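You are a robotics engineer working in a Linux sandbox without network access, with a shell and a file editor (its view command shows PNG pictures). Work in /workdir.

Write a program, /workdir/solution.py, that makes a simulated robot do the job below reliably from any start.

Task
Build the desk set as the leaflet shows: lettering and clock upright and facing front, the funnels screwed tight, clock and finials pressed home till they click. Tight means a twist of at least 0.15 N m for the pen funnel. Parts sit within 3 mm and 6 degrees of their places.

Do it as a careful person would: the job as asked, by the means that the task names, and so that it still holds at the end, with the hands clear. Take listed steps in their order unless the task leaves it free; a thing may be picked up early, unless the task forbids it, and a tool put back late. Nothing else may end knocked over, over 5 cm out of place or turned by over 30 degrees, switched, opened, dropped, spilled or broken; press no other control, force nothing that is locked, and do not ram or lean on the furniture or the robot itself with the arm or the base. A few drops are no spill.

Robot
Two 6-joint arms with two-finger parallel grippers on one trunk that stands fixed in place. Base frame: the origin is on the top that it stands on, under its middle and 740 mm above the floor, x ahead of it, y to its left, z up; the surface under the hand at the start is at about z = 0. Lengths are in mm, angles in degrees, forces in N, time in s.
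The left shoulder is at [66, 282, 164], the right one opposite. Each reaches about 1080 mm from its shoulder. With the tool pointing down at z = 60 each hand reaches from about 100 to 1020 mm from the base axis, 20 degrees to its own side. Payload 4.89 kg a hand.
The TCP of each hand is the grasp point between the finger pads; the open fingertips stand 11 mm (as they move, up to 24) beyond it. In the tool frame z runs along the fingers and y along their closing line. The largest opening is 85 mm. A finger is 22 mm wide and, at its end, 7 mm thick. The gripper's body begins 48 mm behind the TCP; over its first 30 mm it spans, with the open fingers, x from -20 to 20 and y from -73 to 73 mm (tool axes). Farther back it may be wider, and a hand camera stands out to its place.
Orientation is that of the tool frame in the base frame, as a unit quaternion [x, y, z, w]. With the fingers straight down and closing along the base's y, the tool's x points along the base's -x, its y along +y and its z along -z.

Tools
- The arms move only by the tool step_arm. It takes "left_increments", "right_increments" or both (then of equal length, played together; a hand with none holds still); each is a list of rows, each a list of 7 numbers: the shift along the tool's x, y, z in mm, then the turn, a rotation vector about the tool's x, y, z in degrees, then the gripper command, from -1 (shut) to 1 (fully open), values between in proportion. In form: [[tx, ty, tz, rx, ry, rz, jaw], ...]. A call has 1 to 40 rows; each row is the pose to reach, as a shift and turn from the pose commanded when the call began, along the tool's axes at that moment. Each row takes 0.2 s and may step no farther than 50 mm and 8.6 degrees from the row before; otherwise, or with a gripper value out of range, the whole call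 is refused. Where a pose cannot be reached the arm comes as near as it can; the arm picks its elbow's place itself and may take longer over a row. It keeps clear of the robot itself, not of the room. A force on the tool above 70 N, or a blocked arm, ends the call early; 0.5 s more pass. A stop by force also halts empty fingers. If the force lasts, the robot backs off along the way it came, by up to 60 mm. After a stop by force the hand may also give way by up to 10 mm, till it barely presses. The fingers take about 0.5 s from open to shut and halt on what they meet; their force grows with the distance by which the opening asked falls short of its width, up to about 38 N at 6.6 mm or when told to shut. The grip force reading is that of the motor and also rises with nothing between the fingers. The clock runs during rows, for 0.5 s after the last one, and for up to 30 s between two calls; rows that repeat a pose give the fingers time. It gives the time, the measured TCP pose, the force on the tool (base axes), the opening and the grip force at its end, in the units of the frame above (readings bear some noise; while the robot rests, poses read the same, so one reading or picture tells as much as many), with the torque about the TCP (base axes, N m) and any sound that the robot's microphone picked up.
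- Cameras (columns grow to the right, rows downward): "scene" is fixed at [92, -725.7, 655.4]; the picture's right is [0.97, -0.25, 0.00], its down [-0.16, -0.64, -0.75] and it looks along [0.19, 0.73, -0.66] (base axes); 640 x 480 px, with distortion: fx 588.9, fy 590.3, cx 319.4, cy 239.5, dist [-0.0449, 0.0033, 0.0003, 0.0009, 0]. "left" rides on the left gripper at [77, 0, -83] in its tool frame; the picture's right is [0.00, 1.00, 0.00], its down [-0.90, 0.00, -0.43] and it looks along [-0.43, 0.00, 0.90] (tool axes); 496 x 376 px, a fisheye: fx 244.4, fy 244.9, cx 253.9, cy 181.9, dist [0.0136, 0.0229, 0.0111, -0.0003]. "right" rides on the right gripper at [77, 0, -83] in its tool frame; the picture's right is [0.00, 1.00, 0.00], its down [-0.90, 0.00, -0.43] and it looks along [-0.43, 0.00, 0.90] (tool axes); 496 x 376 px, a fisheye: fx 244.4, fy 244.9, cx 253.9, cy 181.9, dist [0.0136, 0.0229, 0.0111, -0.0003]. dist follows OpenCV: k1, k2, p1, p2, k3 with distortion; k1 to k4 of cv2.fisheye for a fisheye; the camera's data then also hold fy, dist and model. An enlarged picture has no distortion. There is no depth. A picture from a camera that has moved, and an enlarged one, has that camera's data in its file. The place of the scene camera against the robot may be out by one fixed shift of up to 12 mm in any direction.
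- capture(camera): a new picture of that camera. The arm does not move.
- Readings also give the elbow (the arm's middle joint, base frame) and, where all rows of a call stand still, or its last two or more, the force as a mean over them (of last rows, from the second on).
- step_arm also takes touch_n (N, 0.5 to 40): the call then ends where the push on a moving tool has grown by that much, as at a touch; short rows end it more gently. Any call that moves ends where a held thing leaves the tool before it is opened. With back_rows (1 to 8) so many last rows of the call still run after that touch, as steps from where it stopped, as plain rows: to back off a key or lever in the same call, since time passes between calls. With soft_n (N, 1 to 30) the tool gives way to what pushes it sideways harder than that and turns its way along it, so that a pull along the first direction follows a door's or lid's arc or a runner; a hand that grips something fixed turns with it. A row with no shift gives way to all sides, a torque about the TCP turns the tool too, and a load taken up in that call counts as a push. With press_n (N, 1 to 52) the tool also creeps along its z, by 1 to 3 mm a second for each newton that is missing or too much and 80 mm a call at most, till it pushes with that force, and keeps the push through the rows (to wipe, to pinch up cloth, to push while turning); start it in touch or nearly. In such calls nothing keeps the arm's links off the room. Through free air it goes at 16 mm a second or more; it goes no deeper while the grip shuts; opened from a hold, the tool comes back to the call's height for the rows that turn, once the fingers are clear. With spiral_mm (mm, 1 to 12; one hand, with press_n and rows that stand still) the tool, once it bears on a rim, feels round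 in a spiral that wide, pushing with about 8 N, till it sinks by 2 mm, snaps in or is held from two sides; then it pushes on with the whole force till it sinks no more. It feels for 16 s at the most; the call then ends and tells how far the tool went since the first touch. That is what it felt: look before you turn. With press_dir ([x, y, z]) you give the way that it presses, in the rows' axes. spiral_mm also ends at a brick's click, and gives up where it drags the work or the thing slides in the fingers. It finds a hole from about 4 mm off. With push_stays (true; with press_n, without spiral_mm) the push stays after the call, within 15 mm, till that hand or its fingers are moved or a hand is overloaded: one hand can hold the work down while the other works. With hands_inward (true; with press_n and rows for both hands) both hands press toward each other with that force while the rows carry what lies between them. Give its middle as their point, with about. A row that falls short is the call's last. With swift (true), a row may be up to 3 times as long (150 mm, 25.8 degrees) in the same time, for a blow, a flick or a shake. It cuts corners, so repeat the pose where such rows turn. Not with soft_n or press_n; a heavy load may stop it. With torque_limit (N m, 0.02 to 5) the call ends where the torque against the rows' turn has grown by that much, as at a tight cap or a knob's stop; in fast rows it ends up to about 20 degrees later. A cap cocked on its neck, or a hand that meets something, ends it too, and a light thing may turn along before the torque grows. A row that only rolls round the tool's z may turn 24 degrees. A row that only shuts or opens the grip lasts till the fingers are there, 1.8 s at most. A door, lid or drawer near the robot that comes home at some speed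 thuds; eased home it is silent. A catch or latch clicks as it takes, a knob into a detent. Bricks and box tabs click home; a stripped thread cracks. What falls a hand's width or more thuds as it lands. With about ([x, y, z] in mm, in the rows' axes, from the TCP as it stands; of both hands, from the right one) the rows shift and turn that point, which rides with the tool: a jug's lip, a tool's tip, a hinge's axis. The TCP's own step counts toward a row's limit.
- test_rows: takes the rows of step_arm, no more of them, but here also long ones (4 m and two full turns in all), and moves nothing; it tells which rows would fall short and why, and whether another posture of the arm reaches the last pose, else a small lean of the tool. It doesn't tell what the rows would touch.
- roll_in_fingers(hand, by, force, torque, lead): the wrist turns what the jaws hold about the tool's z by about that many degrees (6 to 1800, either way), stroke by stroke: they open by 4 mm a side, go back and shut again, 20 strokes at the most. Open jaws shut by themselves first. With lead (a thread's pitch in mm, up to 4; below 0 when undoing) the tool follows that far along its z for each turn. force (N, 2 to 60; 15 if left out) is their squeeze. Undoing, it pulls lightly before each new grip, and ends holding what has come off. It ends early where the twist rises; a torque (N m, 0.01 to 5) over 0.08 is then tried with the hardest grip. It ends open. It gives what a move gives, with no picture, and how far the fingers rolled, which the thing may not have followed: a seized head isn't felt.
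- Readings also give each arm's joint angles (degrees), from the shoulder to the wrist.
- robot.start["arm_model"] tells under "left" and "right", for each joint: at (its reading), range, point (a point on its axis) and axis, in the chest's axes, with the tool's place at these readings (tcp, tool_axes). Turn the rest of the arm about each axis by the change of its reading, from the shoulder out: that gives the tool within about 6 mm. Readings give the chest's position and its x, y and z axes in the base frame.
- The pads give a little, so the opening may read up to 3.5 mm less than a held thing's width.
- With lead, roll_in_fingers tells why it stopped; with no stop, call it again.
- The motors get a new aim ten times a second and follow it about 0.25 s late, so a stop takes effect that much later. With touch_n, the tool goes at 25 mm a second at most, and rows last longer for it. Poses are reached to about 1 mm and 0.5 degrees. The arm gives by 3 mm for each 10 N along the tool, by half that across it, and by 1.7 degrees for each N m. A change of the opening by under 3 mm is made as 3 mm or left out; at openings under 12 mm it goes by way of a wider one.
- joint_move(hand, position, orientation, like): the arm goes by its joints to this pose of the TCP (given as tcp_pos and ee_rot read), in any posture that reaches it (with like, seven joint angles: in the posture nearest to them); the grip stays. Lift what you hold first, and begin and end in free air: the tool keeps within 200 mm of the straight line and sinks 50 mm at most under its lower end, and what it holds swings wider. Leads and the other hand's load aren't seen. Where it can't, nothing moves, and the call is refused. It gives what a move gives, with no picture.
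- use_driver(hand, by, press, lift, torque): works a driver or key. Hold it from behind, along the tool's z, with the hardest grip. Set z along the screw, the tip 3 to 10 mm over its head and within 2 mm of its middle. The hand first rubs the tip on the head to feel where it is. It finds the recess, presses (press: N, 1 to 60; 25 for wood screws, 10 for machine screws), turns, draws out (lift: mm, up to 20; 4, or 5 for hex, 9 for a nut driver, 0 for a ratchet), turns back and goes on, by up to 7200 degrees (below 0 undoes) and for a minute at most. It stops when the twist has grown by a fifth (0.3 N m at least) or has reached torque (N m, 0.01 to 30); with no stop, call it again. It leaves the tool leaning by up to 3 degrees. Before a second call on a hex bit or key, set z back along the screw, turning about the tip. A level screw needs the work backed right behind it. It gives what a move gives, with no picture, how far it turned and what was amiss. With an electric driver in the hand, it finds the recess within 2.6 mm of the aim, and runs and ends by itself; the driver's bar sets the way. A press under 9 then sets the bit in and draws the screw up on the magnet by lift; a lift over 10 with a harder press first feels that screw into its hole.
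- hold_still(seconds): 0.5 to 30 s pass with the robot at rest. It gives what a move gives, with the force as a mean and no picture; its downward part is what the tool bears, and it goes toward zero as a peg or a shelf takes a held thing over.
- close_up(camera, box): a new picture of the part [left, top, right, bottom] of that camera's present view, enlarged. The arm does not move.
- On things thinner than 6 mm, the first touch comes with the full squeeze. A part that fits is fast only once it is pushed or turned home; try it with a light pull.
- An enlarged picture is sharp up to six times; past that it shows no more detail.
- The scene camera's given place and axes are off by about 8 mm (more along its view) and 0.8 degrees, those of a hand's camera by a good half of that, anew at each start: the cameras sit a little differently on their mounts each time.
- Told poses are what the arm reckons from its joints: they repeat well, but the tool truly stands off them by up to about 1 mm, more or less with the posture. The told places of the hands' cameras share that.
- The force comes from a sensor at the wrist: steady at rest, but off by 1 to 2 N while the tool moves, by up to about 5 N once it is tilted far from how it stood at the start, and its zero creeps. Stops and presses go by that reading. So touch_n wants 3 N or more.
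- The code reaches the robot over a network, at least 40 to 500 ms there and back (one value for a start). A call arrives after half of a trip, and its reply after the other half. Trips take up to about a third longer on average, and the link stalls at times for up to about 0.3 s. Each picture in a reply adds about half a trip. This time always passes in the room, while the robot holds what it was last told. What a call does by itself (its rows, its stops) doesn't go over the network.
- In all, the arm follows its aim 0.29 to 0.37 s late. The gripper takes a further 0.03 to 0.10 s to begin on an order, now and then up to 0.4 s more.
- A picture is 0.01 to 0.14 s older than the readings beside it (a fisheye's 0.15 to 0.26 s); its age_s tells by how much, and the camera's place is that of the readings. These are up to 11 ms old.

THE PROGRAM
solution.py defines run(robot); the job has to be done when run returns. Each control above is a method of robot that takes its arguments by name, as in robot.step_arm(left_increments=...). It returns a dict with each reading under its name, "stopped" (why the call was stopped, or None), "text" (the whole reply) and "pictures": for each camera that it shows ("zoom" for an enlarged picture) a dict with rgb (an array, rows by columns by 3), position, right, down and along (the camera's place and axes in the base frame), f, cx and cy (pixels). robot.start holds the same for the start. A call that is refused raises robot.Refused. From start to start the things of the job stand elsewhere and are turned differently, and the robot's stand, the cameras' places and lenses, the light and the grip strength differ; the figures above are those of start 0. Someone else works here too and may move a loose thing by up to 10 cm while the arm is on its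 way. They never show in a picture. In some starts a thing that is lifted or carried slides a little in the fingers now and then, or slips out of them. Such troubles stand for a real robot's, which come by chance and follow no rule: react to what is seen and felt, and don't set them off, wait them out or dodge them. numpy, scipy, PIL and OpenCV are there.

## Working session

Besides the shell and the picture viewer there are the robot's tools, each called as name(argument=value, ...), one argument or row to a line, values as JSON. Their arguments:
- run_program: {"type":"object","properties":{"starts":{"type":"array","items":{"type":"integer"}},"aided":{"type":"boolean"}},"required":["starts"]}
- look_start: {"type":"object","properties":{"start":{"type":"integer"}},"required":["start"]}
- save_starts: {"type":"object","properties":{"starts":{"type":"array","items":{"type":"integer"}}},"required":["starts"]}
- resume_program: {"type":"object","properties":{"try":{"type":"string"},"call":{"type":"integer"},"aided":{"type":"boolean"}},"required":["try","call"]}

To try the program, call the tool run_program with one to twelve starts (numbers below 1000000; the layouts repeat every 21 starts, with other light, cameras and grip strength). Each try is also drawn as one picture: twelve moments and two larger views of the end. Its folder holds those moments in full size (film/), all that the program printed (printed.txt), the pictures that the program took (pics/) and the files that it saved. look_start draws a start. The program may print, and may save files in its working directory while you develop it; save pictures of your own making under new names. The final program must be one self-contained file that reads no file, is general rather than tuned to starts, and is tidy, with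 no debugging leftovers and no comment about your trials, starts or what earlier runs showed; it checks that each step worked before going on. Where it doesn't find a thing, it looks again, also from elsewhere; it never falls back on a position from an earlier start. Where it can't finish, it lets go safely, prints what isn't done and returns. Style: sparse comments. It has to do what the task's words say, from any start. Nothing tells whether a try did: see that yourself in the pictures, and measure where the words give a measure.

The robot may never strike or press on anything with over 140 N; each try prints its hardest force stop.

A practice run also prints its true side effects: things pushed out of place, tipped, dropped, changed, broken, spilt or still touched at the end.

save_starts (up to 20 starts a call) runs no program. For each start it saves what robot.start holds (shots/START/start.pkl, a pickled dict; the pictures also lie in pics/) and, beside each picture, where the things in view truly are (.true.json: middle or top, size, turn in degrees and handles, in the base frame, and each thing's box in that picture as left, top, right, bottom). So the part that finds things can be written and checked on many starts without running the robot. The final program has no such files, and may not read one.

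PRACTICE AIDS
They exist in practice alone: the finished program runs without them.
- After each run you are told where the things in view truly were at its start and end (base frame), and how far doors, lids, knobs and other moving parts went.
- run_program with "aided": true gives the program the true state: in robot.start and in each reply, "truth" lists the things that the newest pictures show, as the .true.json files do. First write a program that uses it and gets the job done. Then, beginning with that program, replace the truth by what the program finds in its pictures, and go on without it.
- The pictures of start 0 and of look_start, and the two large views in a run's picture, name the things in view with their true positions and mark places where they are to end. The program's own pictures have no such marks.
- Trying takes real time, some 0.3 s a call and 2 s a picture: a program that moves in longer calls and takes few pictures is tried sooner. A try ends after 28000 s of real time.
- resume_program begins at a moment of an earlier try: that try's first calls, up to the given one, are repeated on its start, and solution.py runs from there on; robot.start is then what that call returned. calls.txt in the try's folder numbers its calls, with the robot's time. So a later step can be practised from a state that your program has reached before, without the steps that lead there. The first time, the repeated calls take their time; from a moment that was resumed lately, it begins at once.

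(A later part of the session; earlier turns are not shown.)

run_program(
  starts=[68,69,70,71,72,73,74,75,76,77,78,79],
)

```text
start 68: the program ran to its end; ended at 1374 s after 540 calls; force stops 0; side effects: none; picture: runs/052_start68/film.png
truly, at the start (base frame, mm): marble base middle [215.0, -80.0, 20.0], turned -91.0 degrees; brass rosette middle [81.0, -107.0, 5.0], turned 173.0 degrees; desk pen middle [345.0, 190.0, 81.0], turned -85.0 degrees; slotted pillar middle [195.0, 180.0, 51.0], turned -85.0 degrees; brass rosette middle [-26.0, -202.0, 5.0], turned 178.0 degrees; desk pen middle [351.0, 136.0, 81.0], turned -85.0 degrees; slotted pillar middle [200.0, 124.0, 51.0], turned -175.0 degrees; engraved sign middle [272.0, 158.0, 41.0], turned -85.0 degrees; clock case middle [362.0, -31.0, 11.0], turned 151.0 degrees; pen funnel middle [304.0, -288.0, 42.0], turned -73.0 degrees; ball finial middle [170.0, -328.0, 25.0], turned -73.0 degrees; pen funnel middle [320.0, -341.0, 42.0], turned -73.0 degrees; ball finial middle [171.0, -383.0, 19.0], turned -172.0 degrees; clock insert middle [182.0, 301.0, 9.0], turned -132.0 degrees; desk set leaflet middle [565.0, -18.0, 133.0], turned -87.0 degrees; pen barrel middle [349.0, -519.0, 49.0], turned -90.0 degrees
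truly, at the end (base frame, mm): marble base middle [213.0, -80.0, 20.0], turned -90.0 degrees; brass rosette middle [231.0, 9.0, 27.0], turned 162.0 degrees; desk pen middle [229.0, -168.0, 122.0], turned -136.0 degrees; slotted pillar middle [179.0, -126.0, 39.0], turned 90.0 degrees; brass rosette middle [230.0, -168.0, 27.0], turned 164.0 degrees; desk pen middle [230.0, 9.0, 122.0], turned -106.0 degrees; slotted pillar middle [179.0, -33.0, 39.0], turned -91.0 degrees; engraved sign middle [179.0, -80.0, 43.0], turned -90.0 degrees; clock case middle [240.0, -80.0, 56.0], turned -90.0 degrees; pen funnel middle [232.0, 8.0, 61.0], turned -87.0 degrees; ball finial middle [179.0, -33.0, 75.0], turned -53.0 degrees; pen funnel middle [231.0, -168.0, 61.0], turned -102.0 degrees; ball finial middle [179.0, -126.0, 75.0], turned -113.0 degrees; clock insert middle [228.0, -79.0, 72.0], turned -90.0 degrees; pen barrel middle [269.0, -519.0, 49.0], turned -90.0 degrees; pen barrel middle [309.0, -519.0, 49.0], turned -90.0 degrees
 658 Trying again: no clear way for the left hand.
 687 Trying again: the left arm can't take the finial that way.
1374 The desk set is built.

start 69: the program ran to its end; ended at 1362 s after 520 calls; force stops 0; side effects: none; picture: runs/052_start69/film.png
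truly, at the start (base frame, mm): marble base middle [275.0, -20.0, 20.0], turned -90.0 degrees; brass rosette middle [155.0, -130.0, 5.0], turned 92.0 degrees; desk pen middle [401.0, 274.0, 81.0], turned -73.0 degrees; slotted pillar middle [257.0, 233.0, 51.0], turned -73.0 degrees; brass rosette middle [392.0, -376.0, 5.0], turned 126.0 degrees; desk pen middle [418.0, 223.0, 81.0], turned -73.0 degrees; slotted pillar middle [273.0, 179.0, 51.0], turned -163.0 degrees; engraved sign middle [336.0, 227.0, 41.0], turned -73.0 degrees; clock case middle [420.0, -10.0, 11.0], turned 101.0 degrees; pen funnel middle [418.0, -219.0, 42.0], turned -86.0 degrees; ball finial middle [294.0, -235.0, 20.0], turned 37.0 degrees; pen funnel middle [422.0, -275.0, 42.0], turned -86.0 degrees; ball finial middle [282.0, -284.0, 25.0], turned -86.0 degrees; clock insert middle [139.0, -38.0, 9.0], turned 92.0 degrees; desk set leaflet middle [613.0, -106.0, 133.0], turned -86.0 degrees; trim board middle [350.0, -251.0, 11.0], turned -86.0 degrees
truly, at the end (base frame, mm): marble base middle [274.0, -20.0, 20.0], turned -90.0 degrees; brass rosette middle [292.0, 68.0, 27.0], turned 120.0 degrees; desk pen middle [293.0, -110.0, 122.0], turned -121.0 degrees; slotted pillar middle [240.0, -66.0, 39.0], turned 89.0 degrees; brass rosette middle [292.0, -109.0, 27.0], turned 169.0 degrees; desk pen middle [291.0, 67.0, 122.0], turned -105.0 degrees; slotted pillar middle [241.0, 26.0, 39.0], turned -90.0 degrees; engraved sign middle [241.0, -19.0, 43.0], turned -90.0 degrees; clock case middle [300.0, -20.0, 56.0], turned -90.0 degrees; pen funnel middle [292.0, 68.0, 61.0], turned -74.0 degrees; ball finial middle [240.0, -66.0, 75.0], turned 13.0 degrees; pen funnel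 middle [292.0, -108.0, 61.0], turned -78.0 degrees; ball finial middle [241.0, 26.0, 75.0], turned -69.0 degrees; clock insert middle [288.0, -20.0, 72.0], turned -90.0 degrees; pen barrel middle [279.0, -469.0, 49.0], turned -90.0 degrees; pen barrel middle [319.0, -469.0, 49.0], turned -90.0 degrees
 360 Trying again: the clock has moved.
1362 The desk set is built.

start 70: the program ran to its end; ended at 1452 s after 548 calls; force stops 0; side effects: none; picture: runs/052_start70/film.png
truly, at the start (base frame, mm): marble base middle [227.0, -90.0, 20.0], turned -90.0 degrees; brass rosette middle [115.0, -100.0, 5.0], turned 110.0 degrees; desk pen middle [255.0, 218.0, 81.0], turned -68.0 degrees; slotted pillar middle [115.0, 164.0, 51.0], turned -68.0 degrees; brass rosette middle [153.0, -367.0, 5.0], turned -88.0 degrees; desk pen middle [277.0, 168.0, 81.0], turned -68.0 degrees; slotted pillar middle [136.0, 112.0, 51.0], turned -158.0 degrees; engraved sign middle [195.0, 166.0, 41.0], turned -68.0 degrees; clock case middle [385.0, -118.0, 11.0], turned 26.0 degrees; pen funnel middle [370.0, -282.0, 42.0], turned -87.0 degrees; ball finial middle [231.0, -291.0, 25.0], turned -87.0 degrees; pen funnel middle [374.0, -338.0, 42.0], turned -87.0 degrees; ball finial middle [226.0, -363.0, 19.0], turned -172.0 degrees; clock insert middle [370.0, 26.0, 9.0], turned 120.0 degrees; desk set leaflet middle [560.0, -67.0, 133.0], turned -91.0 degrees; pen barrel middle [349.0, -519.0, 49.0], turned -90.0 degrees
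truly, at the end (base frame, mm): marble base middle [228.0, -90.0, 20.0], turned -90.0 degrees; brass rosette middle [246.0, -2.0, 27.0], turned 132.0 degrees; desk pen middle [246.0, -177.0, 122.0], turned -105.0 degrees; slotted pillar middle [194.0, -136.0, 39.0], turned 90.0 degrees; brass rosette middle [246.0, -178.0, 27.0], turned 121.0 degrees; desk pen middle [245.0, -4.0, 122.0], turned -90.0 degrees; slotted pillar middle [193.0, -44.0, 39.0], turned -90.0 degrees; engraved sign middle [193.0, -90.0, 43.0], turned -90.0 degrees; clock case middle [253.0, -91.0, 56.0], turned -90.0 degrees; pen funnel middle [245.0, -2.0, 61.0], turned -65.0 degrees; ball finial middle [193.0, -44.0, 75.0], turned -96.0 degrees; pen funnel middle [246.0, -178.0, 61.0], turned -116.0 degrees; ball finial middle [194.0, -136.0, 75.0], turned -128.0 degrees; clock insert middle [242.0, -91.0, 72.0], turned -90.0 degrees; pen barrel middle [269.0, -519.0, 49.0], turned -90.0 degrees; pen barrel middle [309.0, -519.0, 49.0], turned -90.0 degrees
 161 Trying again: the clock case is not where it was.
1451 The desk set is built.

start 71: the program ran to its end; ended at 1232 s after 500 calls; force stops 0; side effects: none; picture: runs/052_start71/film.png
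truly, at the start (base frame, mm): marble base middle [193.0, -59.0, 20.0], turned 86.0 degrees; brass rosette middle [381.0, -363.0, 14.0], turned -98.0 degrees; desk pen middle [388.0, 242.0, 81.0], turned -70.0 degrees; slotted pillar middle [247.0, 192.0, 51.0], turned -70.0 degrees; brass rosette middle [166.0, -310.0, 5.0], turned 95.0 degrees; desk pen middle [409.0, 192.0, 81.0], turned -70.0 degrees; slotted pillar middle [266.0, 139.0, 51.0], turned -160.0 degrees; engraved sign middle [327.0, 191.0, 41.0], turned -70.0 degrees; clock case middle [340.0, -104.0, 11.0], turned 19.0 degrees; pen funnel middle [423.0, -264.0, 42.0], turned -78.0 degrees; ball finial middle [287.0, -294.0, 25.0], turned -78.0 degrees; pen funnel middle [435.0, -319.0, 42.0], turned -78.0 degrees; ball finial middle [286.0, -364.0, 19.0], turned -155.0 degrees; clock insert middle [438.0, 31.0, 9.0], turned 10.0 degrees; pen refill middle [400.0, -572.0, 55.0], turned -90.0 degrees; pen barrel middle [399.0, -519.0, 49.0], turned -90.0 degrees
truly, at the end (base frame, mm): marble base middle [192.0, -59.0, 20.0], turned 86.0 degrees; brass rosette middle [180.0, 31.0, 27.0], turned -157.0 degrees; desk pen middle [178.0, 30.0, 122.0], turned -110.0 degrees; slotted pillar middle [229.0, -16.0, 39.0], turned -95.0 degrees; brass rosette middle [167.0, -145.0, 27.0], turned 127.0 degrees; desk pen middle [167.0, -147.0, 122.0], turned -123.0 degrees; slotted pillar middle [222.0, -108.0, 39.0], turned 87.0 degrees; engraved sign middle [225.0, -61.0, 43.0], turned 86.0 degrees; clock case middle [166.0, -57.0, 56.0], turned 86.0 degrees; pen funnel middle [168.0, -146.0, 61.0], turned -109.0 degrees; ball finial middle [222.0, -108.0, 75.0], turned -58.0 degrees; pen funnel middle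 [180.0, 30.0, 61.0], turned -50.0 degrees; ball finial middle [229.0, -16.0, 75.0], turned -87.0 degrees; clock insert middle [178.0, -58.0, 72.0], turned 86.0 degrees; pen barrel middle [279.0, -519.0, 49.0], turned -90.0 degrees; pen barrel middle [319.0, -519.0, 49.0], turned -90.0 degrees
1232 The desk set is built.

start 72: the program ran to its end; ended at 1304 s after 516 calls; force stops 0; side effects: none; picture: runs/052_start72/film.png
truly, at the start (base frame, mm): marble base middle [293.0, 10.0, 20.0], turned -86.0 degrees; brass rosette middle [406.0, -114.0, 5.0], turned -29.0 degrees; desk pen middle [340.0, 287.0, 81.0], turned -76.0 degrees; slotted pillar middle [194.0, 252.0, 51.0], turned -76.0 degrees; brass rosette middle [128.0, -51.0, 5.0], turned 174.0 degrees; desk pen middle [355.0, 235.0, 81.0], turned -76.0 degrees; slotted pillar middle [208.0, 198.0, 51.0], turned -166.0 degrees; engraved sign middle [274.0, 243.0, 41.0], turned -76.0 degrees; clock case middle [154.0, 40.0, 11.0], turned 15.0 degrees; pen funnel middle [346.0, -196.0, 42.0], turned -103.0 degrees; ball finial middle [210.0, -164.0, 25.0], turned -103.0 degrees; pen funnel middle [318.0, -260.0, 23.0], turned -59.0 degrees; ball finial middle [197.0, -219.0, 25.0], turned -103.0 degrees; clock insert middle [420.0, -29.0, 9.0], turned 105.0 degrees; desk set leaflet middle [595.0, 43.0, 133.0], turned -83.0 degrees; pen barrel middle [399.0, -419.0, 49.0], turned -90.0 degrees
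truly, at the end (base frame, mm): marble base middle [292.0, 10.0, 20.0], turned -87.0 degrees; brass rosette middle [316.0, -76.0, 27.0], turned -24.0 degrees; desk pen middle [316.0, -78.0, 122.0], turned -115.0 degrees; slotted pillar middle [261.0, -38.0, 39.0], turned 94.0 degrees; brass rosette middle [305.0, 99.0, 27.0], turned 141.0 degrees; desk pen middle [306.0, 99.0, 122.0], turned -101.0 degrees; slotted pillar middle [255.0, 54.0, 39.0], turned -86.0 degrees; engraved sign middle [258.0, 8.0, 43.0], turned -87.0 degrees; clock case middle [318.0, 11.0, 56.0], turned -86.0 degrees; pen funnel middle [305.0, 99.0, 61.0], turned -101.0 degrees; ball finial middle [255.0, 54.0, 75.0], turned -64.0 degrees; pen funnel middle [315.0, -77.0, 61.0], turned 137.0 degrees; ball finial middle [261.0, -38.0, 75.0], turned -84.0 degrees; clock insert middle [306.0, 10.0, 72.0], turned -86.0 degrees; pen barrel middle [279.0, -419.0, 49.0], turned -90.0 degrees; pen barrel middle [319.0, -419.0, 49.0], turned -90.0 degrees
 311 Trying again: the clock is not where it was.
1304 The desk set is built.

start 73: the program ran to its end; ended at 1309 s after 518 calls; force stops 0; side effects: none; picture: runs/052_start73/film.png
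truly, at the start (base frame, mm): marble base middle [217.0, -59.0, 20.0], turned -98.0 degrees; brass rosette middle [328.0, -125.0, 5.0], turned 180.0 degrees; desk pen middle [403.0, 231.0, 81.0], turned -74.0 degrees; slotted pillar middle [258.0, 193.0, 51.0], turned -74.0 degrees; brass rosette middle [478.0, -356.0, 5.0], turned 166.0 degrees; desk pen middle [419.0, 179.0, 81.0], turned -74.0 degrees; slotted pillar middle [273.0, 139.0, 51.0], turned -164.0 degrees; engraved sign middle [338.0, 186.0, 41.0], turned -74.0 degrees; clock case middle [411.0, -191.0, 11.0], turned 80.0 degrees; pen funnel middle [362.0, -288.0, 42.0], turned -77.0 degrees; ball finial middle [205.0, -312.0, 20.0], turned 145.0 degrees; pen funnel middle [375.0, -342.0, 42.0], turned -77.0 degrees; ball finial middle [239.0, -375.0, 25.0], turned -77.0 degrees; clock insert middle [370.0, 16.0, 9.0], turned 96.0 degrees; desk set leaflet middle [616.0, -30.0, 133.0], turned -87.0 degrees; pen barrel middle [399.0, -519.0, 49.0], turned -90.0 degrees
truly, at the end (base frame, mm): marble base middle [216.0, -58.0, 20.0], turned -98.0 degrees; brass rosette middle [245.0, 27.0, 27.0], turned -145.0 degrees; desk pen middle [221.0, -149.0, 122.0], turned -128.0 degrees; slotted pillar middle [176.0, -100.0, 39.0], turned 82.0 degrees; brass rosette middle [221.0, -148.0, 27.0], turned 170.0 degrees; desk pen middle [245.0, 25.0, 122.0], turned -112.0 degrees; slotted pillar middle [188.0, -8.0, 39.0], turned -98.0 degrees; engraved sign middle [182.0, -55.0, 43.0], turned -98.0 degrees; clock case middle [242.0, -62.0, 56.0], turned -97.0 degrees; pen funnel middle [245.0, 26.0, 61.0], turned -50.0 degrees; ball finial middle [176.0, -100.0, 75.0], turned 44.0 degrees; pen funnel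 middle [222.0, -148.0, 61.0], turned -96.0 degrees; ball finial middle [188.0, -8.0, 75.0], turned -74.0 degrees; clock insert middle [230.0, -60.0, 72.0], turned -97.0 degrees; pen barrel middle [279.0, -519.0, 49.0], turned -90.0 degrees; pen barrel middle [239.0, -519.0, 49.0], turned -90.0 degrees
 875 Trying again: the funnel slid in the fingers.
1036 Trying again: the funnel did not come with the fingers.
1309 The desk set is built.

start 74: the program ran to its end; ended at 1227 s after 489 calls; force stops 0; side effects: none; picture: runs/052_start74/film.png
truly, at the start (base frame, mm): marble base middle [179.0, -93.0, 20.0], turned -92.0 degrees; brass rosette middle [350.0, -393.0, 5.0], turned 143.0 degrees; desk pen middle [325.0, 189.0, 81.0], turned -92.0 degrees; slotted pillar middle [175.0, 196.0, 51.0], turned -92.0 degrees; brass rosette middle [413.0, -82.0, 5.0], turned 108.0 degrees; desk pen middle [325.0, 135.0, 81.0], turned -92.0 degrees; slotted pillar middle [173.0, 140.0, 51.0], turned 178.0 degrees; engraved sign middle [249.0, 166.0, 41.0], turned -92.0 degrees; clock case middle [315.0, -101.0, 11.0], turned -27.0 degrees; pen funnel middle [447.0, -248.0, 23.0], turned -80.0 degrees; ball finial middle [294.0, -259.0, 25.0], turned -91.0 degrees; pen funnel middle [433.0, -318.0, 42.0], turned -91.0 degrees; ball finial middle [293.0, -315.0, 25.0], turned -91.0 degrees; clock insert middle [398.0, 17.0, 9.0], turned 108.0 degrees; desk set leaflet middle [561.0, 55.0, 133.0], turned -91.0 degrees; pen barrel middle [399.0, -519.0, 49.0], turned -90.0 degrees
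truly, at the end (base frame, mm): marble base middle [179.0, -92.0, 20.0], turned -91.0 degrees; brass rosette middle [194.0, -180.0, 27.0], turned 142.0 degrees; desk pen middle [195.0, -182.0, 122.0], turned -136.0 degrees; slotted pillar middle [143.0, -137.0, 39.0], turned 89.0 degrees; brass rosette middle [199.0, -5.0, 27.0], turned 137.0 degrees; desk pen middle [200.0, -6.0, 122.0], turned -121.0 degrees; slotted pillar middle [146.0, -45.0, 39.0], turned -91.0 degrees; engraved sign middle [145.0, -91.0, 43.0], turned -92.0 degrees; clock case middle [205.0, -93.0, 56.0], turned -92.0 degrees; pen funnel middle [194.0, -181.0, 61.0], turned 28.0 degrees; ball finial middle [146.0, -45.0, 75.0], turned -84.0 degrees; pen funnel middle [199.0, -5.0, 61.0], turned -52.0 degrees; ball finial middle [143.0, -137.0, 75.0], turned -114.0 degrees; clock insert middle [193.0, -92.0, 72.0], turned -92.0 degrees; pen barrel middle [279.0, -519.0, 49.0], turned -90.0 degrees; pen barrel middle [239.0, -519.0, 49.0], turned -90.0 degrees
1176 Trying again: the pen slid in the fingers.
1227 The desk set is built.

start 75: the program ran to its end; ended at 1672 s after 596 calls; force stops 0; side effects: none; picture: runs/052_start75/film.png
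truly, at the start (base frame, mm): marble base middle [290.0, -61.0, 20.0], turned 95.0 degrees; brass rosette middle [132.0, -289.0, 5.0], turned 156.0 degrees; desk pen middle [251.0, 184.0, 81.0], turned -107.0 degrees; slotted pillar middle [108.0, 231.0, 51.0], turned -107.0 degrees; brass rosette middle [257.0, -237.0, 17.0], turned 10.0 degrees; desk pen middle [237.0, 132.0, 81.0], turned -107.0 degrees; slotted pillar middle [92.0, 177.0, 51.0], turned 163.0 degrees; engraved sign middle [171.0, 182.0, 41.0], turned -107.0 degrees; clock case middle [87.0, -158.0, 11.0], turned -85.0 degrees; pen funnel middle [335.0, -236.0, 23.0], turned -50.0 degrees; ball finial middle [194.0, -257.0, 25.0], turned -90.0 degrees; pen funnel middle [334.0, -313.0, 42.0], turned -90.0 degrees; ball finial middle [185.0, -296.0, 19.0], turned -23.0 degrees; clock insert middle [370.0, -395.0, 9.0], turned 66.0 degrees; desk set leaflet middle [531.0, 44.0, 133.0], turned -82.0 degrees; pen barrel middle [349.0, -519.0, 49.0], turned -90.0 degrees
truly, at the end (base frame, mm): marble base middle [289.0, -62.0, 20.0], turned 95.0 degrees; brass rosette middle [278.0, -151.0, 27.0], turned -178.0 degrees; desk pen middle [264.0, 23.0, 122.0], turned -130.0 degrees; slotted pillar middle [319.0, -13.0, 39.0], turned -85.0 degrees; brass rosette middle [264.0, 24.0, 27.0], turned 44.0 degrees; desk pen middle [278.0, -149.0, 122.0], turned -146.0 degrees; slotted pillar middle [327.0, -105.0, 39.0], turned 95.0 degrees; engraved sign middle [323.0, -59.0, 43.0], turned 95.0 degrees; clock case middle [263.0, -64.0, 56.0], turned 94.0 degrees; pen funnel middle [264.0, 24.0, 61.0], turned -88.0 degrees; ball finial middle [327.0, -105.0, 75.0], turned -75.0 degrees; pen funnel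 middle [279.0, -151.0, 61.0], turned -115.0 degrees; ball finial middle [319.0, -13.0, 75.0], turned -126.0 degrees; clock insert middle [275.0, -63.0, 72.0], turned 94.0 degrees; pen barrel middle [269.0, -519.0, 49.0], turned -90.0 degrees; pen barrel middle [309.0, -519.0, 49.0], turned -90.0 degrees
 187 Trying again: the clock case slid in the fingers.
 661 Trying again: a finger met something at the finial.
1166 Trying again: a finger met something at the funnel.
1208 Trying again: the funnel slipped.
1672 The desk set is built.

start 76: the program ran to its end; ended at 1402 s after 524 calls; force stops 0; side effects: none; picture: runs/052_start76/film.png
truly, at the start (base frame, mm): marble base middle [260.0, -30.0, 20.0], turned -83.0 degrees; brass rosette middle [255.0, -340.0, 5.0], turned 123.0 degrees; desk pen middle [399.0, 255.0, 81.0], turned -82.0 degrees; slotted pillar middle [250.0, 236.0, 51.0], turned -82.0 degrees; brass rosette middle [358.0, -353.0, 5.0], turned -122.0 degrees; desk pen middle [408.0, 202.0, 81.0], turned -82.0 degrees; slotted pillar middle [258.0, 180.0, 51.0], turned -172.0 degrees; engraved sign middle [328.0, 219.0, 41.0], turned -82.0 degrees; clock case middle [403.0, 30.0, 11.0], turned -21.0 degrees; pen funnel middle [418.0, -213.0, 19.0], turned -46.0 degrees; ball finial middle [234.0, -205.0, 25.0], turned -90.0 degrees; pen funnel middle [390.0, -256.0, 23.0], turned 155.0 degrees; ball finial middle [247.0, -241.0, 19.0], turned -111.0 degrees; clock insert middle [81.0, 121.0, 9.0], turned -32.0 degrees; pen barrel middle [399.0, -469.0, 49.0], turned -90.0 degrees; pen barrel middle [359.0, -469.0, 49.0], turned -90.0 degrees
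truly, at the end (base frame, mm): marble base middle [260.0, -31.0, 20.0], turned -83.0 degrees; brass rosette middle [267.0, 58.0, 27.0], turned 147.0 degrees; desk pen middle [289.0, -118.0, 122.0], turned -129.0 degrees; slotted pillar middle [231.0, -80.0, 39.0], turned 97.0 degrees; brass rosette middle [288.0, -117.0, 27.0], turned -110.0 degrees; desk pen middle [269.0, 57.0, 122.0], turned -114.0 degrees; slotted pillar middle [221.0, 11.0, 39.0], turned -84.0 degrees; engraved sign middle [226.0, -35.0, 43.0], turned -84.0 degrees; clock case middle [286.0, -28.0, 56.0], turned -84.0 degrees; pen funnel middle [288.0, -116.0, 61.0], turned 168.0 degrees; ball finial middle [221.0, 11.0, 75.0], turned -75.0 degrees; pen funnel middle [268.0, 59.0, 61.0], turned 64.0 degrees; ball finial middle [231.0, -80.0, 75.0], turned -57.0 degrees; clock insert middle [274.0, -29.0, 72.0], turned -84.0 degrees; pen barrel middle [279.0, -469.0, 49.0], turned -90.0 degrees; pen barrel middle [239.0, -469.0, 49.0], turned -90.0 degrees
1402 The desk set is built.

start 77: the program ran to its end; ended at 1998 s after 712 calls; force stops 0; side effects: none; picture: runs/052_start77/film.png
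truly, at the start (base frame, mm): marble base middle [158.0, -128.0, 20.0], turned -81.0 degrees; brass rosette middle [331.0, -313.0, 14.0], turned -39.0 degrees; desk pen middle [321.0, 144.0, 81.0], turned -79.0 degrees; slotted pillar middle [173.0, 117.0, 51.0], turned -79.0 degrees; brass rosette middle [156.0, -301.0, 5.0], turned 77.0 degrees; desk pen middle [333.0, 91.0, 81.0], turned -79.0 degrees; slotted pillar middle [184.0, 62.0, 51.0], turned -169.0 degrees; engraved sign middle [253.0, 104.0, 41.0], turned -79.0 degrees; clock case middle [320.0, -221.0, 11.0], turned 68.0 degrees; pen funnel middle [419.0, -349.0, 23.0], turned -113.0 degrees; ball finial middle [283.0, -350.0, 25.0], turned -83.0 degrees; pen funnel middle [428.0, -389.0, 42.0], turned -83.0 degrees; ball finial middle [297.0, -387.0, 19.0], turned -110.0 degrees; clock insert middle [358.0, -76.0, 9.0], turned -35.0 degrees; pen barrel middle [399.0, -569.0, 49.0], turned -90.0 degrees; pen refill middle [400.0, -622.0, 55.0], turned -90.0 degrees
truly, at the end (base frame, mm): marble base middle [158.0, -128.0, 20.0], turned -81.0 degrees; brass rosette middle [190.0, -212.0, 27.0], turned -63.0 degrees; desk pen middle [189.0, -211.0, 122.0], turned -111.0 degrees; slotted pillar middle [132.0, -179.0, 39.0], turned 99.0 degrees; brass rosette middle [161.0, -38.0, 27.0], turned 82.0 degrees; desk pen middle [163.0, -39.0, 122.0], turned -110.0 degrees; slotted pillar middle [117.0, -88.0, 39.0], turned -81.0 degrees; engraved sign middle [125.0, -134.0, 43.0], turned -81.0 degrees; clock case middle [183.0, -124.0, 56.0], turned -81.0 degrees; pen funnel middle [190.0, -212.0, 61.0], turned -98.0 degrees; ball finial middle [117.0, -88.0, 75.0], turned -87.0 degrees; pen funnel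 middle [161.0, -38.0, 61.0], turned -40.0 degrees; ball finial middle [132.0, -179.0, 75.0], turned 2.0 degrees; clock insert middle [172.0, -126.0, 72.0], turned -81.0 degrees; trim board middle [356.0, -369.0, 11.0], turned -83.0 degrees; pen barrel middle [279.0, -569.0, 49.0], turned -90.0 degrees
 698 Trying again: the finial has moved.
 959 Trying again: the finial slid in the fingers.
 975 Trying again: the finial had to be put down.
1494 Trying again: no funnel is to be seen.
1998 The desk set is built.

start 78: the program ran to its end; ended at 1251 s after 493 calls; force stops 0; side effects: none; picture: runs/052_start78/film.png
truly, at the start (base frame, mm): marble base middle [160.0, 33.0, 20.0], turned 112.0 degrees; brass rosette middle [356.0, -277.0, 5.0], turned 33.0 degrees; desk pen middle [345.0, 262.0, 80.0], turned -107.0 degrees; slotted pillar middle [188.0, 266.0, 51.0], turned -90.0 degrees; brass rosette middle [51.0, -158.0, 5.0], turned 80.0 degrees; desk pen middle [340.0, 209.0, 81.0], turned -90.0 degrees; slotted pillar middle [188.0, 210.0, 51.0], turned 180.0 degrees; engraved sign middle [263.0, 237.0, 41.0], turned -90.0 degrees; clock case middle [348.0, 9.0, 11.0], turned -91.0 degrees; pen funnel middle [340.0, -152.0, 42.0], turned -90.0 degrees; ball finial middle [200.0, -151.0, 25.0], turned -90.0 degrees; pen funnel middle [359.0, -191.0, 23.0], turned 148.0 degrees; ball finial middle [200.0, -207.0, 25.0], turned -90.0 degrees; clock insert middle [256.0, 357.0, 9.0], turned 22.0 degrees; pen barrel middle [349.0, -419.0, 49.0], turned -90.0 degrees; pen refill middle [349.0, -472.0, 55.0], turned -90.0 degrees
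truly, at the end (base frame, mm): marble base middle [160.0, 32.0, 20.0], turned 112.0 degrees; brass rosette middle [177.0, -56.0, 27.0], turned 34.0 degrees; desk pen middle [111.0, 108.0, 122.0], turned -159.0 degrees; slotted pillar middle [174.0, 88.0, 39.0], turned -68.0 degrees; brass rosette middle [110.0, 106.0, 27.0], turned 83.0 degrees; desk pen middle [177.0, -57.0, 122.0], turned -142.0 degrees; slotted pillar middle [209.0, 3.0, 39.0], turned 112.0 degrees; engraved sign middle [192.0, 45.0, 43.0], turned 112.0 degrees; clock case middle [136.0, 22.0, 56.0], turned 112.0 degrees; pen funnel middle [177.0, -56.0, 61.0], turned -98.0 degrees; ball finial middle [209.0, 3.0, 75.0], turned -77.0 degrees; pen funnel middle [110.0, 107.0, 61.0], turned 133.0 degrees; ball finial middle [174.0, 88.0, 75.0], turned -73.0 degrees; clock insert middle [147.0, 26.0, 72.0], turned 112.0 degrees; pen barrel middle [269.0, -419.0, 49.0], turned -90.0 degrees; pen barrel middle [309.0, -419.0, 49.0], turned -90.0 degrees
1251 The desk set is built.

start 79: the program ran to its end; ended at 1189 s after 487 calls; force stops 0; side effects: none; picture: runs/052_start79/film.png
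truly, at the start (base frame, mm): marble base middle [147.0, 172.0, 20.0], turned -155.0 degrees; brass rosette middle [380.0, 136.0, 5.0], turned 100.0 degrees; desk pen middle [367.0, 485.0, 81.0], turned -52.0 degrees; slotted pillar middle [247.0, 394.0, 51.0], turned -52.0 degrees; brass rosette middle [190.0, -40.0, 5.0], turned 45.0 degrees; desk pen middle [402.0, 444.0, 81.0], turned -52.0 degrees; slotted pillar middle [282.0, 350.0, 51.0], turned -142.0 degrees; engraved sign middle [324.0, 418.0, 41.0], turned -52.0 degrees; clock case middle [179.0, -167.0, 11.0], turned 44.0 degrees; pen funnel middle [417.0, 3.0, 42.0], turned -94.0 degrees; ball finial middle [277.0, 13.0, 25.0], turned -94.0 degrees; pen funnel middle [424.0, -60.0, 23.0], turned 121.0 degrees; ball finial middle [287.0, -44.0, 19.0], turned 147.0 degrees; clock insert middle [531.0, 470.0, 9.0], turned 164.0 degrees; desk set leaflet middle [615.0, 61.0, 133.0], turned -91.0 degrees; trim board middle [345.0, -20.0, 11.0], turned -94.0 degrees
truly, at the end (base frame, mm): marble base middle [146.0, 172.0, 20.0], turned -178.0 degrees; brass rosette middle [380.0, 136.0, 5.0], turned 100.0 degrees; desk pen middle [367.0, 485.0, 81.0], turned -52.0 degrees; slotted pillar middle [99.0, 204.0, 39.0], turned 2.0 degrees; brass rosette middle [190.0, -40.0, 5.0], turned 45.0 degrees; desk pen middle [402.0, 444.0, 81.0], turned -52.0 degrees; slotted pillar middle [190.0, 207.0, 39.0], turned -178.0 degrees; engraved sign middle [241.0, 283.0, 1.0], turned -151.0 degrees; clock case middle [146.0, 146.0, 56.0], turned -178.0 degrees; pen funnel middle [417.0, 3.0, 42.0], turned -94.0 degrees; ball finial middle [277.0, 13.0, 25.0], turned -94.0 degrees; pen funnel middle [424.0,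 -60.0, 23.0], turned 121.0 degrees; ball finial middle [287.0, -44.0, 19.0], turned 147.0 degrees; clock insert middle [146.0, 157.0, 72.0], turned -178.0 degrees; desk set rack middle [324.0, 418.0, 18.0], turned -52.0 degrees
 229 Trying again: the clock case is not where it was.
 730 Trying again: the right hand finds no place to look from.
 817 Trying again: the sign is not where it was.
 919 Trying again: the sign did not come with the fingers.
 970 Trying again: the sign did not come with the fingers.
1018 Trying again: the sign did not come with the fingers.
1101 Trying again: the right hand finds no place to look from.
1146 Trying again: the right hand finds no place to look from.
1189 Trying again: the right hand finds no place to look from.
1189 Not done: sign, finial, finial, rosette, rosette, funnel, funnel, pen, pen.
```

```bash
cd /workdir; ls runs | tail -20; wc -l dev/p*.py
```

```text
050_start60
050_start61
050_start63
050_start64
050_start65
050_start66
050_start67
051_start55
052_start68
052_start69
052_start70
052_start71
052_start72
052_start73
052_start74
052_start75
052_start76
052_start77
052_start78
052_start79
    55 dev/p0_dbg.py
    96 dev/p1_core.py
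   233 dev/p2_arm.py
   102 dev/p3_view.py
   247 dev/p4_kinds.py
   246 dev/p4_sight.py
   244 dev/p4_tfind.py
   194 dev/p5_space.py
   297 dev/p6_plan.py
   875 dev/p7_work.py
     5 dev/p8_dbg.py
  2594 total
```

```bash
cd /workdir; ls runs/052_start79; cat runs/052_start79/printed.txt | tail -40; wc runs/052_start79/log.txt
```

```text
calls.txt
film
film.png
log.txt
pics
printed.txt
solution.py
x.pkl
 229 Trying again: the clock case is not where it was.
 730 Trying again: the right hand finds no place to look from.
 817 Trying again: the sign is not where it was.
 919 Trying again: the sign did not come with the fingers.
 970 Trying again: the sign did not come with the fingers.
1018 Trying again: the sign did not come with the fingers.
1101 Trying again: the right hand finds no place to look from.
1146 Trying again: the right hand finds no place to look from.
1189 Trying again: the right hand finds no place to look from.
1189 Not done: sign, finial, finial, rosette, rosette, funnel, funnel, pen, pen.
  185  2152 12419 runs/052_start79/log.txt
```

```bash
cd /workdir; cat runs/052_start79/log.txt | cut -c1-170 | sed -n 60,185p
```

```text
 501 ckpt 206 clock
 515   examined clock left [0.99] [-1.08  0.57  0.01]
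 515   at [337.09 204.13   8.46] axis [ 0. -0.  1.] yaw 160.1 True
 515 clock left tilt 63 to place
 530   pre-grasp [-0.02  0.19 -0.04  0.07  0.05 -0.03]
 534   feel  left -0.06 off [-0.28 -0.58  0.05  0.29  0.02 -0.33] F [ 1.3 -0.7  1.1] 
 536   width 44.9 34.0 F [ 1.5 -0.3  1.3]
 538 ckpt 217 held clock
 543   load [ 0.71  0.28  0.17 -0.13 -0.    0.17] shares [ 0.98  0.9  15.  ] 44.9
 543   base [-0.4  -0.45 -0.35 -0.01  0.01 -0.01] share 0.63
 543   host [ 0.1   0.09 -0.22 -0.32  0.33  0.53] share 0.83
 552   load [ 0.    0.02 -0.04  0.01 -0.01  0.05] shares [ 0.89  0.8  15.  ] 44.9
 552   base [ 0.14  0.97 -0.11 -0.03  0.04 -0.41] share 0.84
 552   host [ 0.39  0.11 -0.21 -0.31  0.19  0.49] share 0.83
 568   above [-0.37 -0.33  0.19 -0.02 -0.24 -0.04] push 0.2
 569   above [ 0.44  0.01 -0.4  -0.02 -0.24 -0.04] push 0.4
 572   entered short 1.46 1.3810464399153601 [0.23 1.47 0.28] [ 0.2  3.  -2.4] [ 0.03 -1.    0.  ] [1.2 0.  0.6]
 576   squeeze short 1.26 4.894669490062377 3.6684827715428363 
 578   squeeze short 1.15 9.001912641611936 7.148551998992613 
 580   squeeze short 0.75 13.481516529792389 11.558705896279307 
 582     reply heard snap
 582     reply heard snap
 582   squeeze short 0.25 17.516259342930258 13.197615871181485 snap
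 585   eased short 0.56 5.009874693725097 3.2259640419995366
 590   verify clock [-0.28 -0.1   0.77  0.14 -0.25 -0.1 ] share 0.86 cover 0.27
 602   base [ 0.17 -0.67 -0.26 -0.   -0.    0.46] share 0.89
 602   verify cased clock [ 0.22 -0.03 -0.59 -0.53  0.23  0.17] share 0.80 cover 0.57
 602 ckpt 245 pillar
 617   examined pillar right [np.float64(0.78)] [ 0.1  -0.75 -0.42]
 617   marks [0.95 0.07 0.7  4.37]
 617   at [281.9  349.17  50.33] axis [-0.02  0.03  1.  ] yaw -142.2 False
 617 pillar right tilt 0 to place
 624   pre-grasp [-0.02 -1.71 -0.   -2.11  0.05  0.07]
 629   feel  left -0.32 off [-0.17  0.38  0.32 -0.24 -0.05  0.04] F [ 0.7  0.3 -0.3] snap
 631   width 13.9 34.0 F [0.3 0.1 0. ]
 634 ckpt 258 held pillar
 636   base [ 0.38  0.31  0.09 -0.    0.    0.04] share 0.99
 638   load [-0.39 -0.26  0.19  0.01 -0.04 -0.  ] shares [0.95 0.85 8.  ] 13.9
 638   base [-0.12  0.12  0.3  -0.   -0.   -0.04] share 0.88
 641   above [ 0.62  0.39 -0.07  0.01  0.12  0.18] push 0.2
 643   above [ 0.05 -0.63  0.63  0.25 -0.34 -0.17] push 0.3
 646   slid None False short -0.33 [-0.27  0.16  0.33  0.24  0.01 -0.17] F [ 2.  -1.4  9.5] 
 649   verify pillar [ 0.44  0.19 -1.07 -0.01 -1.33  0.09] share 0.82 cover 0.59
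 649 ckpt 269 pillar
 658   examined pillar right [np.float64(0.93)] [-1.11  0.18 -0.27]
 658   marks [2.51 0.21 0.01 0.01]
 658   at [246.21 394.44  50.69] axis [ 0.02 -0.03  1.  ] yaw -51.9 False
 658 pillar right tilt 0 to place
 661   pre-grasp [-1.31 -0.13 -0.34  0.06  1.6   0.09]
 666   feel  left -0.04 off [ 0.12  0.46  0.04  0.19 -0.07  0.03] F [ 0.3 -0.1  0.2] 
 667   width 13.9 33.8 F [-0.1  0.3  0. ]
 670 ckpt 281 held pillar
 676   base [ 0.09 -0.19  0.31  0.   -0.   -0.02] share 1.00
 681   load [-0.22 -0.12  0.39  0.04 -0.18 -0.  ] shares [0.73 0.67 8.  ] 13.9
 681   base [ 0.07  0.18 -0.03  0.    0.   -0.  ] share 0.92
 684   above [ 0.19  0.58 -0.25 -0.43 -0.11  0.26] push -0.2
 685   above [-0.28 -0.43  0.14  0.25  0.13 -0.31] push 0.2
 688   slid None False short -0.55 [ 0.78  0.7   0.56  0.59  0.82 -0.19] F [0.8 2.1 6.5] 
 692   verify pillar [-0.33  0.1  -1.64 -0.01  2.04  0.14] share 0.74 cover 0.64
 692 ckpt 293 sign
 704   examined sign right [np.float64(0.99)] [-0.18 -1.3  -0.21]
 704   marks [1.5 0. ]
 704   at [323.27 417.93  40.67] axis [-0.01 -0.01  1.  ] yaw -51.9 False
 704 sign right tilt 0 to place
 711   pre-grasp [-0.12 -0.07 -0.23 -0.24 -0.11 -0.06]
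 716   feel  left -0.49 off [-0.12  0.14  0.5  -0.15  0.18  0.23] F [ 0.   0.5 -0.2] 
 717   width 2.0 27.6 F [0.4 0.5 0.3]
 720 ckpt 305 held sign
 725     reply heard thud
 730 Trying again: the right hand finds no place to look from.
 772   base [ 0.13 -0.48 -0.25 -0.    0.   -0.09] share 0.65
 772   verify cased clock [ 0.38  0.28 -0.87 -0.33  0.09  0.01] share 0.79 cover 0.78
 772   verify pillar [ 0.25  0.13 -1.19 -0.35 -0.48  0.89] share 0.91 cover 0.57
 772   verify pillar [ 0.09 -0.05 -1.68  0.66 -0.17 -0.44] share 0.86 cover 0.55
 772 found [('base', 145, 172, 19), ('rack', 323, 419, 18), ('sign', 323, 419, 41), ('pen', 366, 484, 81), ('pen', 401, 443, 81), ('board', 344, -19, 6), ("neighbour's wo
 772 ckpt 340 sign
 817   examined sign right [np.float64(0.32)] [-1.72  2.46 -0.3 ]
 817 Trying again: the sign is not where it was.
 857   base [-0.21 -0.27 -0.23 -0.    0.   -0.06] share 0.70
 857   verify cased clock [ 0.25  0.25 -0.86 -0.34  0.2   0.06] share 0.76 cover 0.79
 857   verify pillar [ 0.29  0.14 -1.29 -0.27 -0.57  0.75] share 0.93 cover 0.59
 857   verify pillar [ 0.1  -0.15 -2.07  0.57 -0.28 -0.1 ] share 0.85 cover 0.53
 857 found [('base', 145, 172, 19), ('rack', 323, 420, 18), ('sign', 323, 420, 41), ('pen', 366, 485, 81), ('pen', 401, 443, 81), ('board', 344, -19, 6), ("neighbour's wo
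 857 ckpt 375 sign
 902   examined sign right [np.float64(0.45)] [ 0.51 -0.38 -0.09]
 902   marks [-1.5  0. ]
 902   at [323.72 418.51  41.32] axis [-0.  0.  1.] yaw 127.5 False
 902 sign right tilt 0 to place
 910   pre-grasp [ 0.74  0.32  0.3  -0.02 -0.75  0.19]
 914   feel  left 0.63 off [ 0.43 -0.18 -0.63  0.05  0.11  0.13] F [ 0.4 -0.4  0.7] thud
 916   width 0.0 26.5 F [ 0.8 -0.3  1. ]
 916   not taken None 0.0
 919 Trying again: the sign did not come with the fingers.
 919 ckpt 388 sign
 936   examined sign left [np.float64(0.46)] [-0.54  0.56 -0.21]
 936   marks [-0.3  0. ]
 947   marks [-1.5 -1.5]
 950   marks [-1.9 -1.5]
 957   marks [-1.5  -2.36]
 957   at [321.94 418.76  40.83] axis [-0.01 -0.01  1.  ] yaw 128.1 False
 957 sign left tilt 0 to place
 960   pre-grasp [-0.15 -0.69 -0.83 -0.72 -0.1  -0.09]
 965   feel  left -0.84 off [-0.11  0.18  0.84  0.03 -0.42 -0.04] F [-0.5  0.9  0.5] snap
 966   width 0.0 26.3 F [-0.5  0.7  0.1]
 966   not taken None 0.0
 970 Trying again: the sign did not come with the fingers.
 970 ckpt 411 sign
 992   examined sign left [np.float64(0.51)] [-0.05  0.34  0.45]
 992   marks [-1.5  0. ]
 992   at [322.33 419.51  40.69] axis [-0.03 -0.02  1.  ] yaw -52.1 False
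 992 sign left tilt 0 to place
1008   pre-grasp [ 0.13  0.07  0.26  0.1  -0.29 -0.05]
1012   feel  left 0.51 off [ 0.25 -0.12 -0.51  0.01 -0.03 -0.06] F [-0.8  0.7  0.2] snap
1014   width 0.0 24.1 F [-0.8  0.7  0. ]
1014   not taken None 0.0
1018 Trying again: the sign did not come with the fingers.
1018 ckpt 428 sign
1037   examined sign right [np.float64(0.65)] [ 0.89 -0.93 -0.2 ]
1037   marks [-0.3  0. ]
1050   marks [-1.5 -1.5]
1101 Trying again: the right hand finds no place to look from.
1101 ckpt 455 sign
1146 Trying again: the right hand finds no place to look from.
1146 ckpt 471 sign
1189 Trying again: the right hand finds no place to look from.
1189 Not done: sign, finial, finial, rosette, rosette, funnel, funnel, pen, pen.
```

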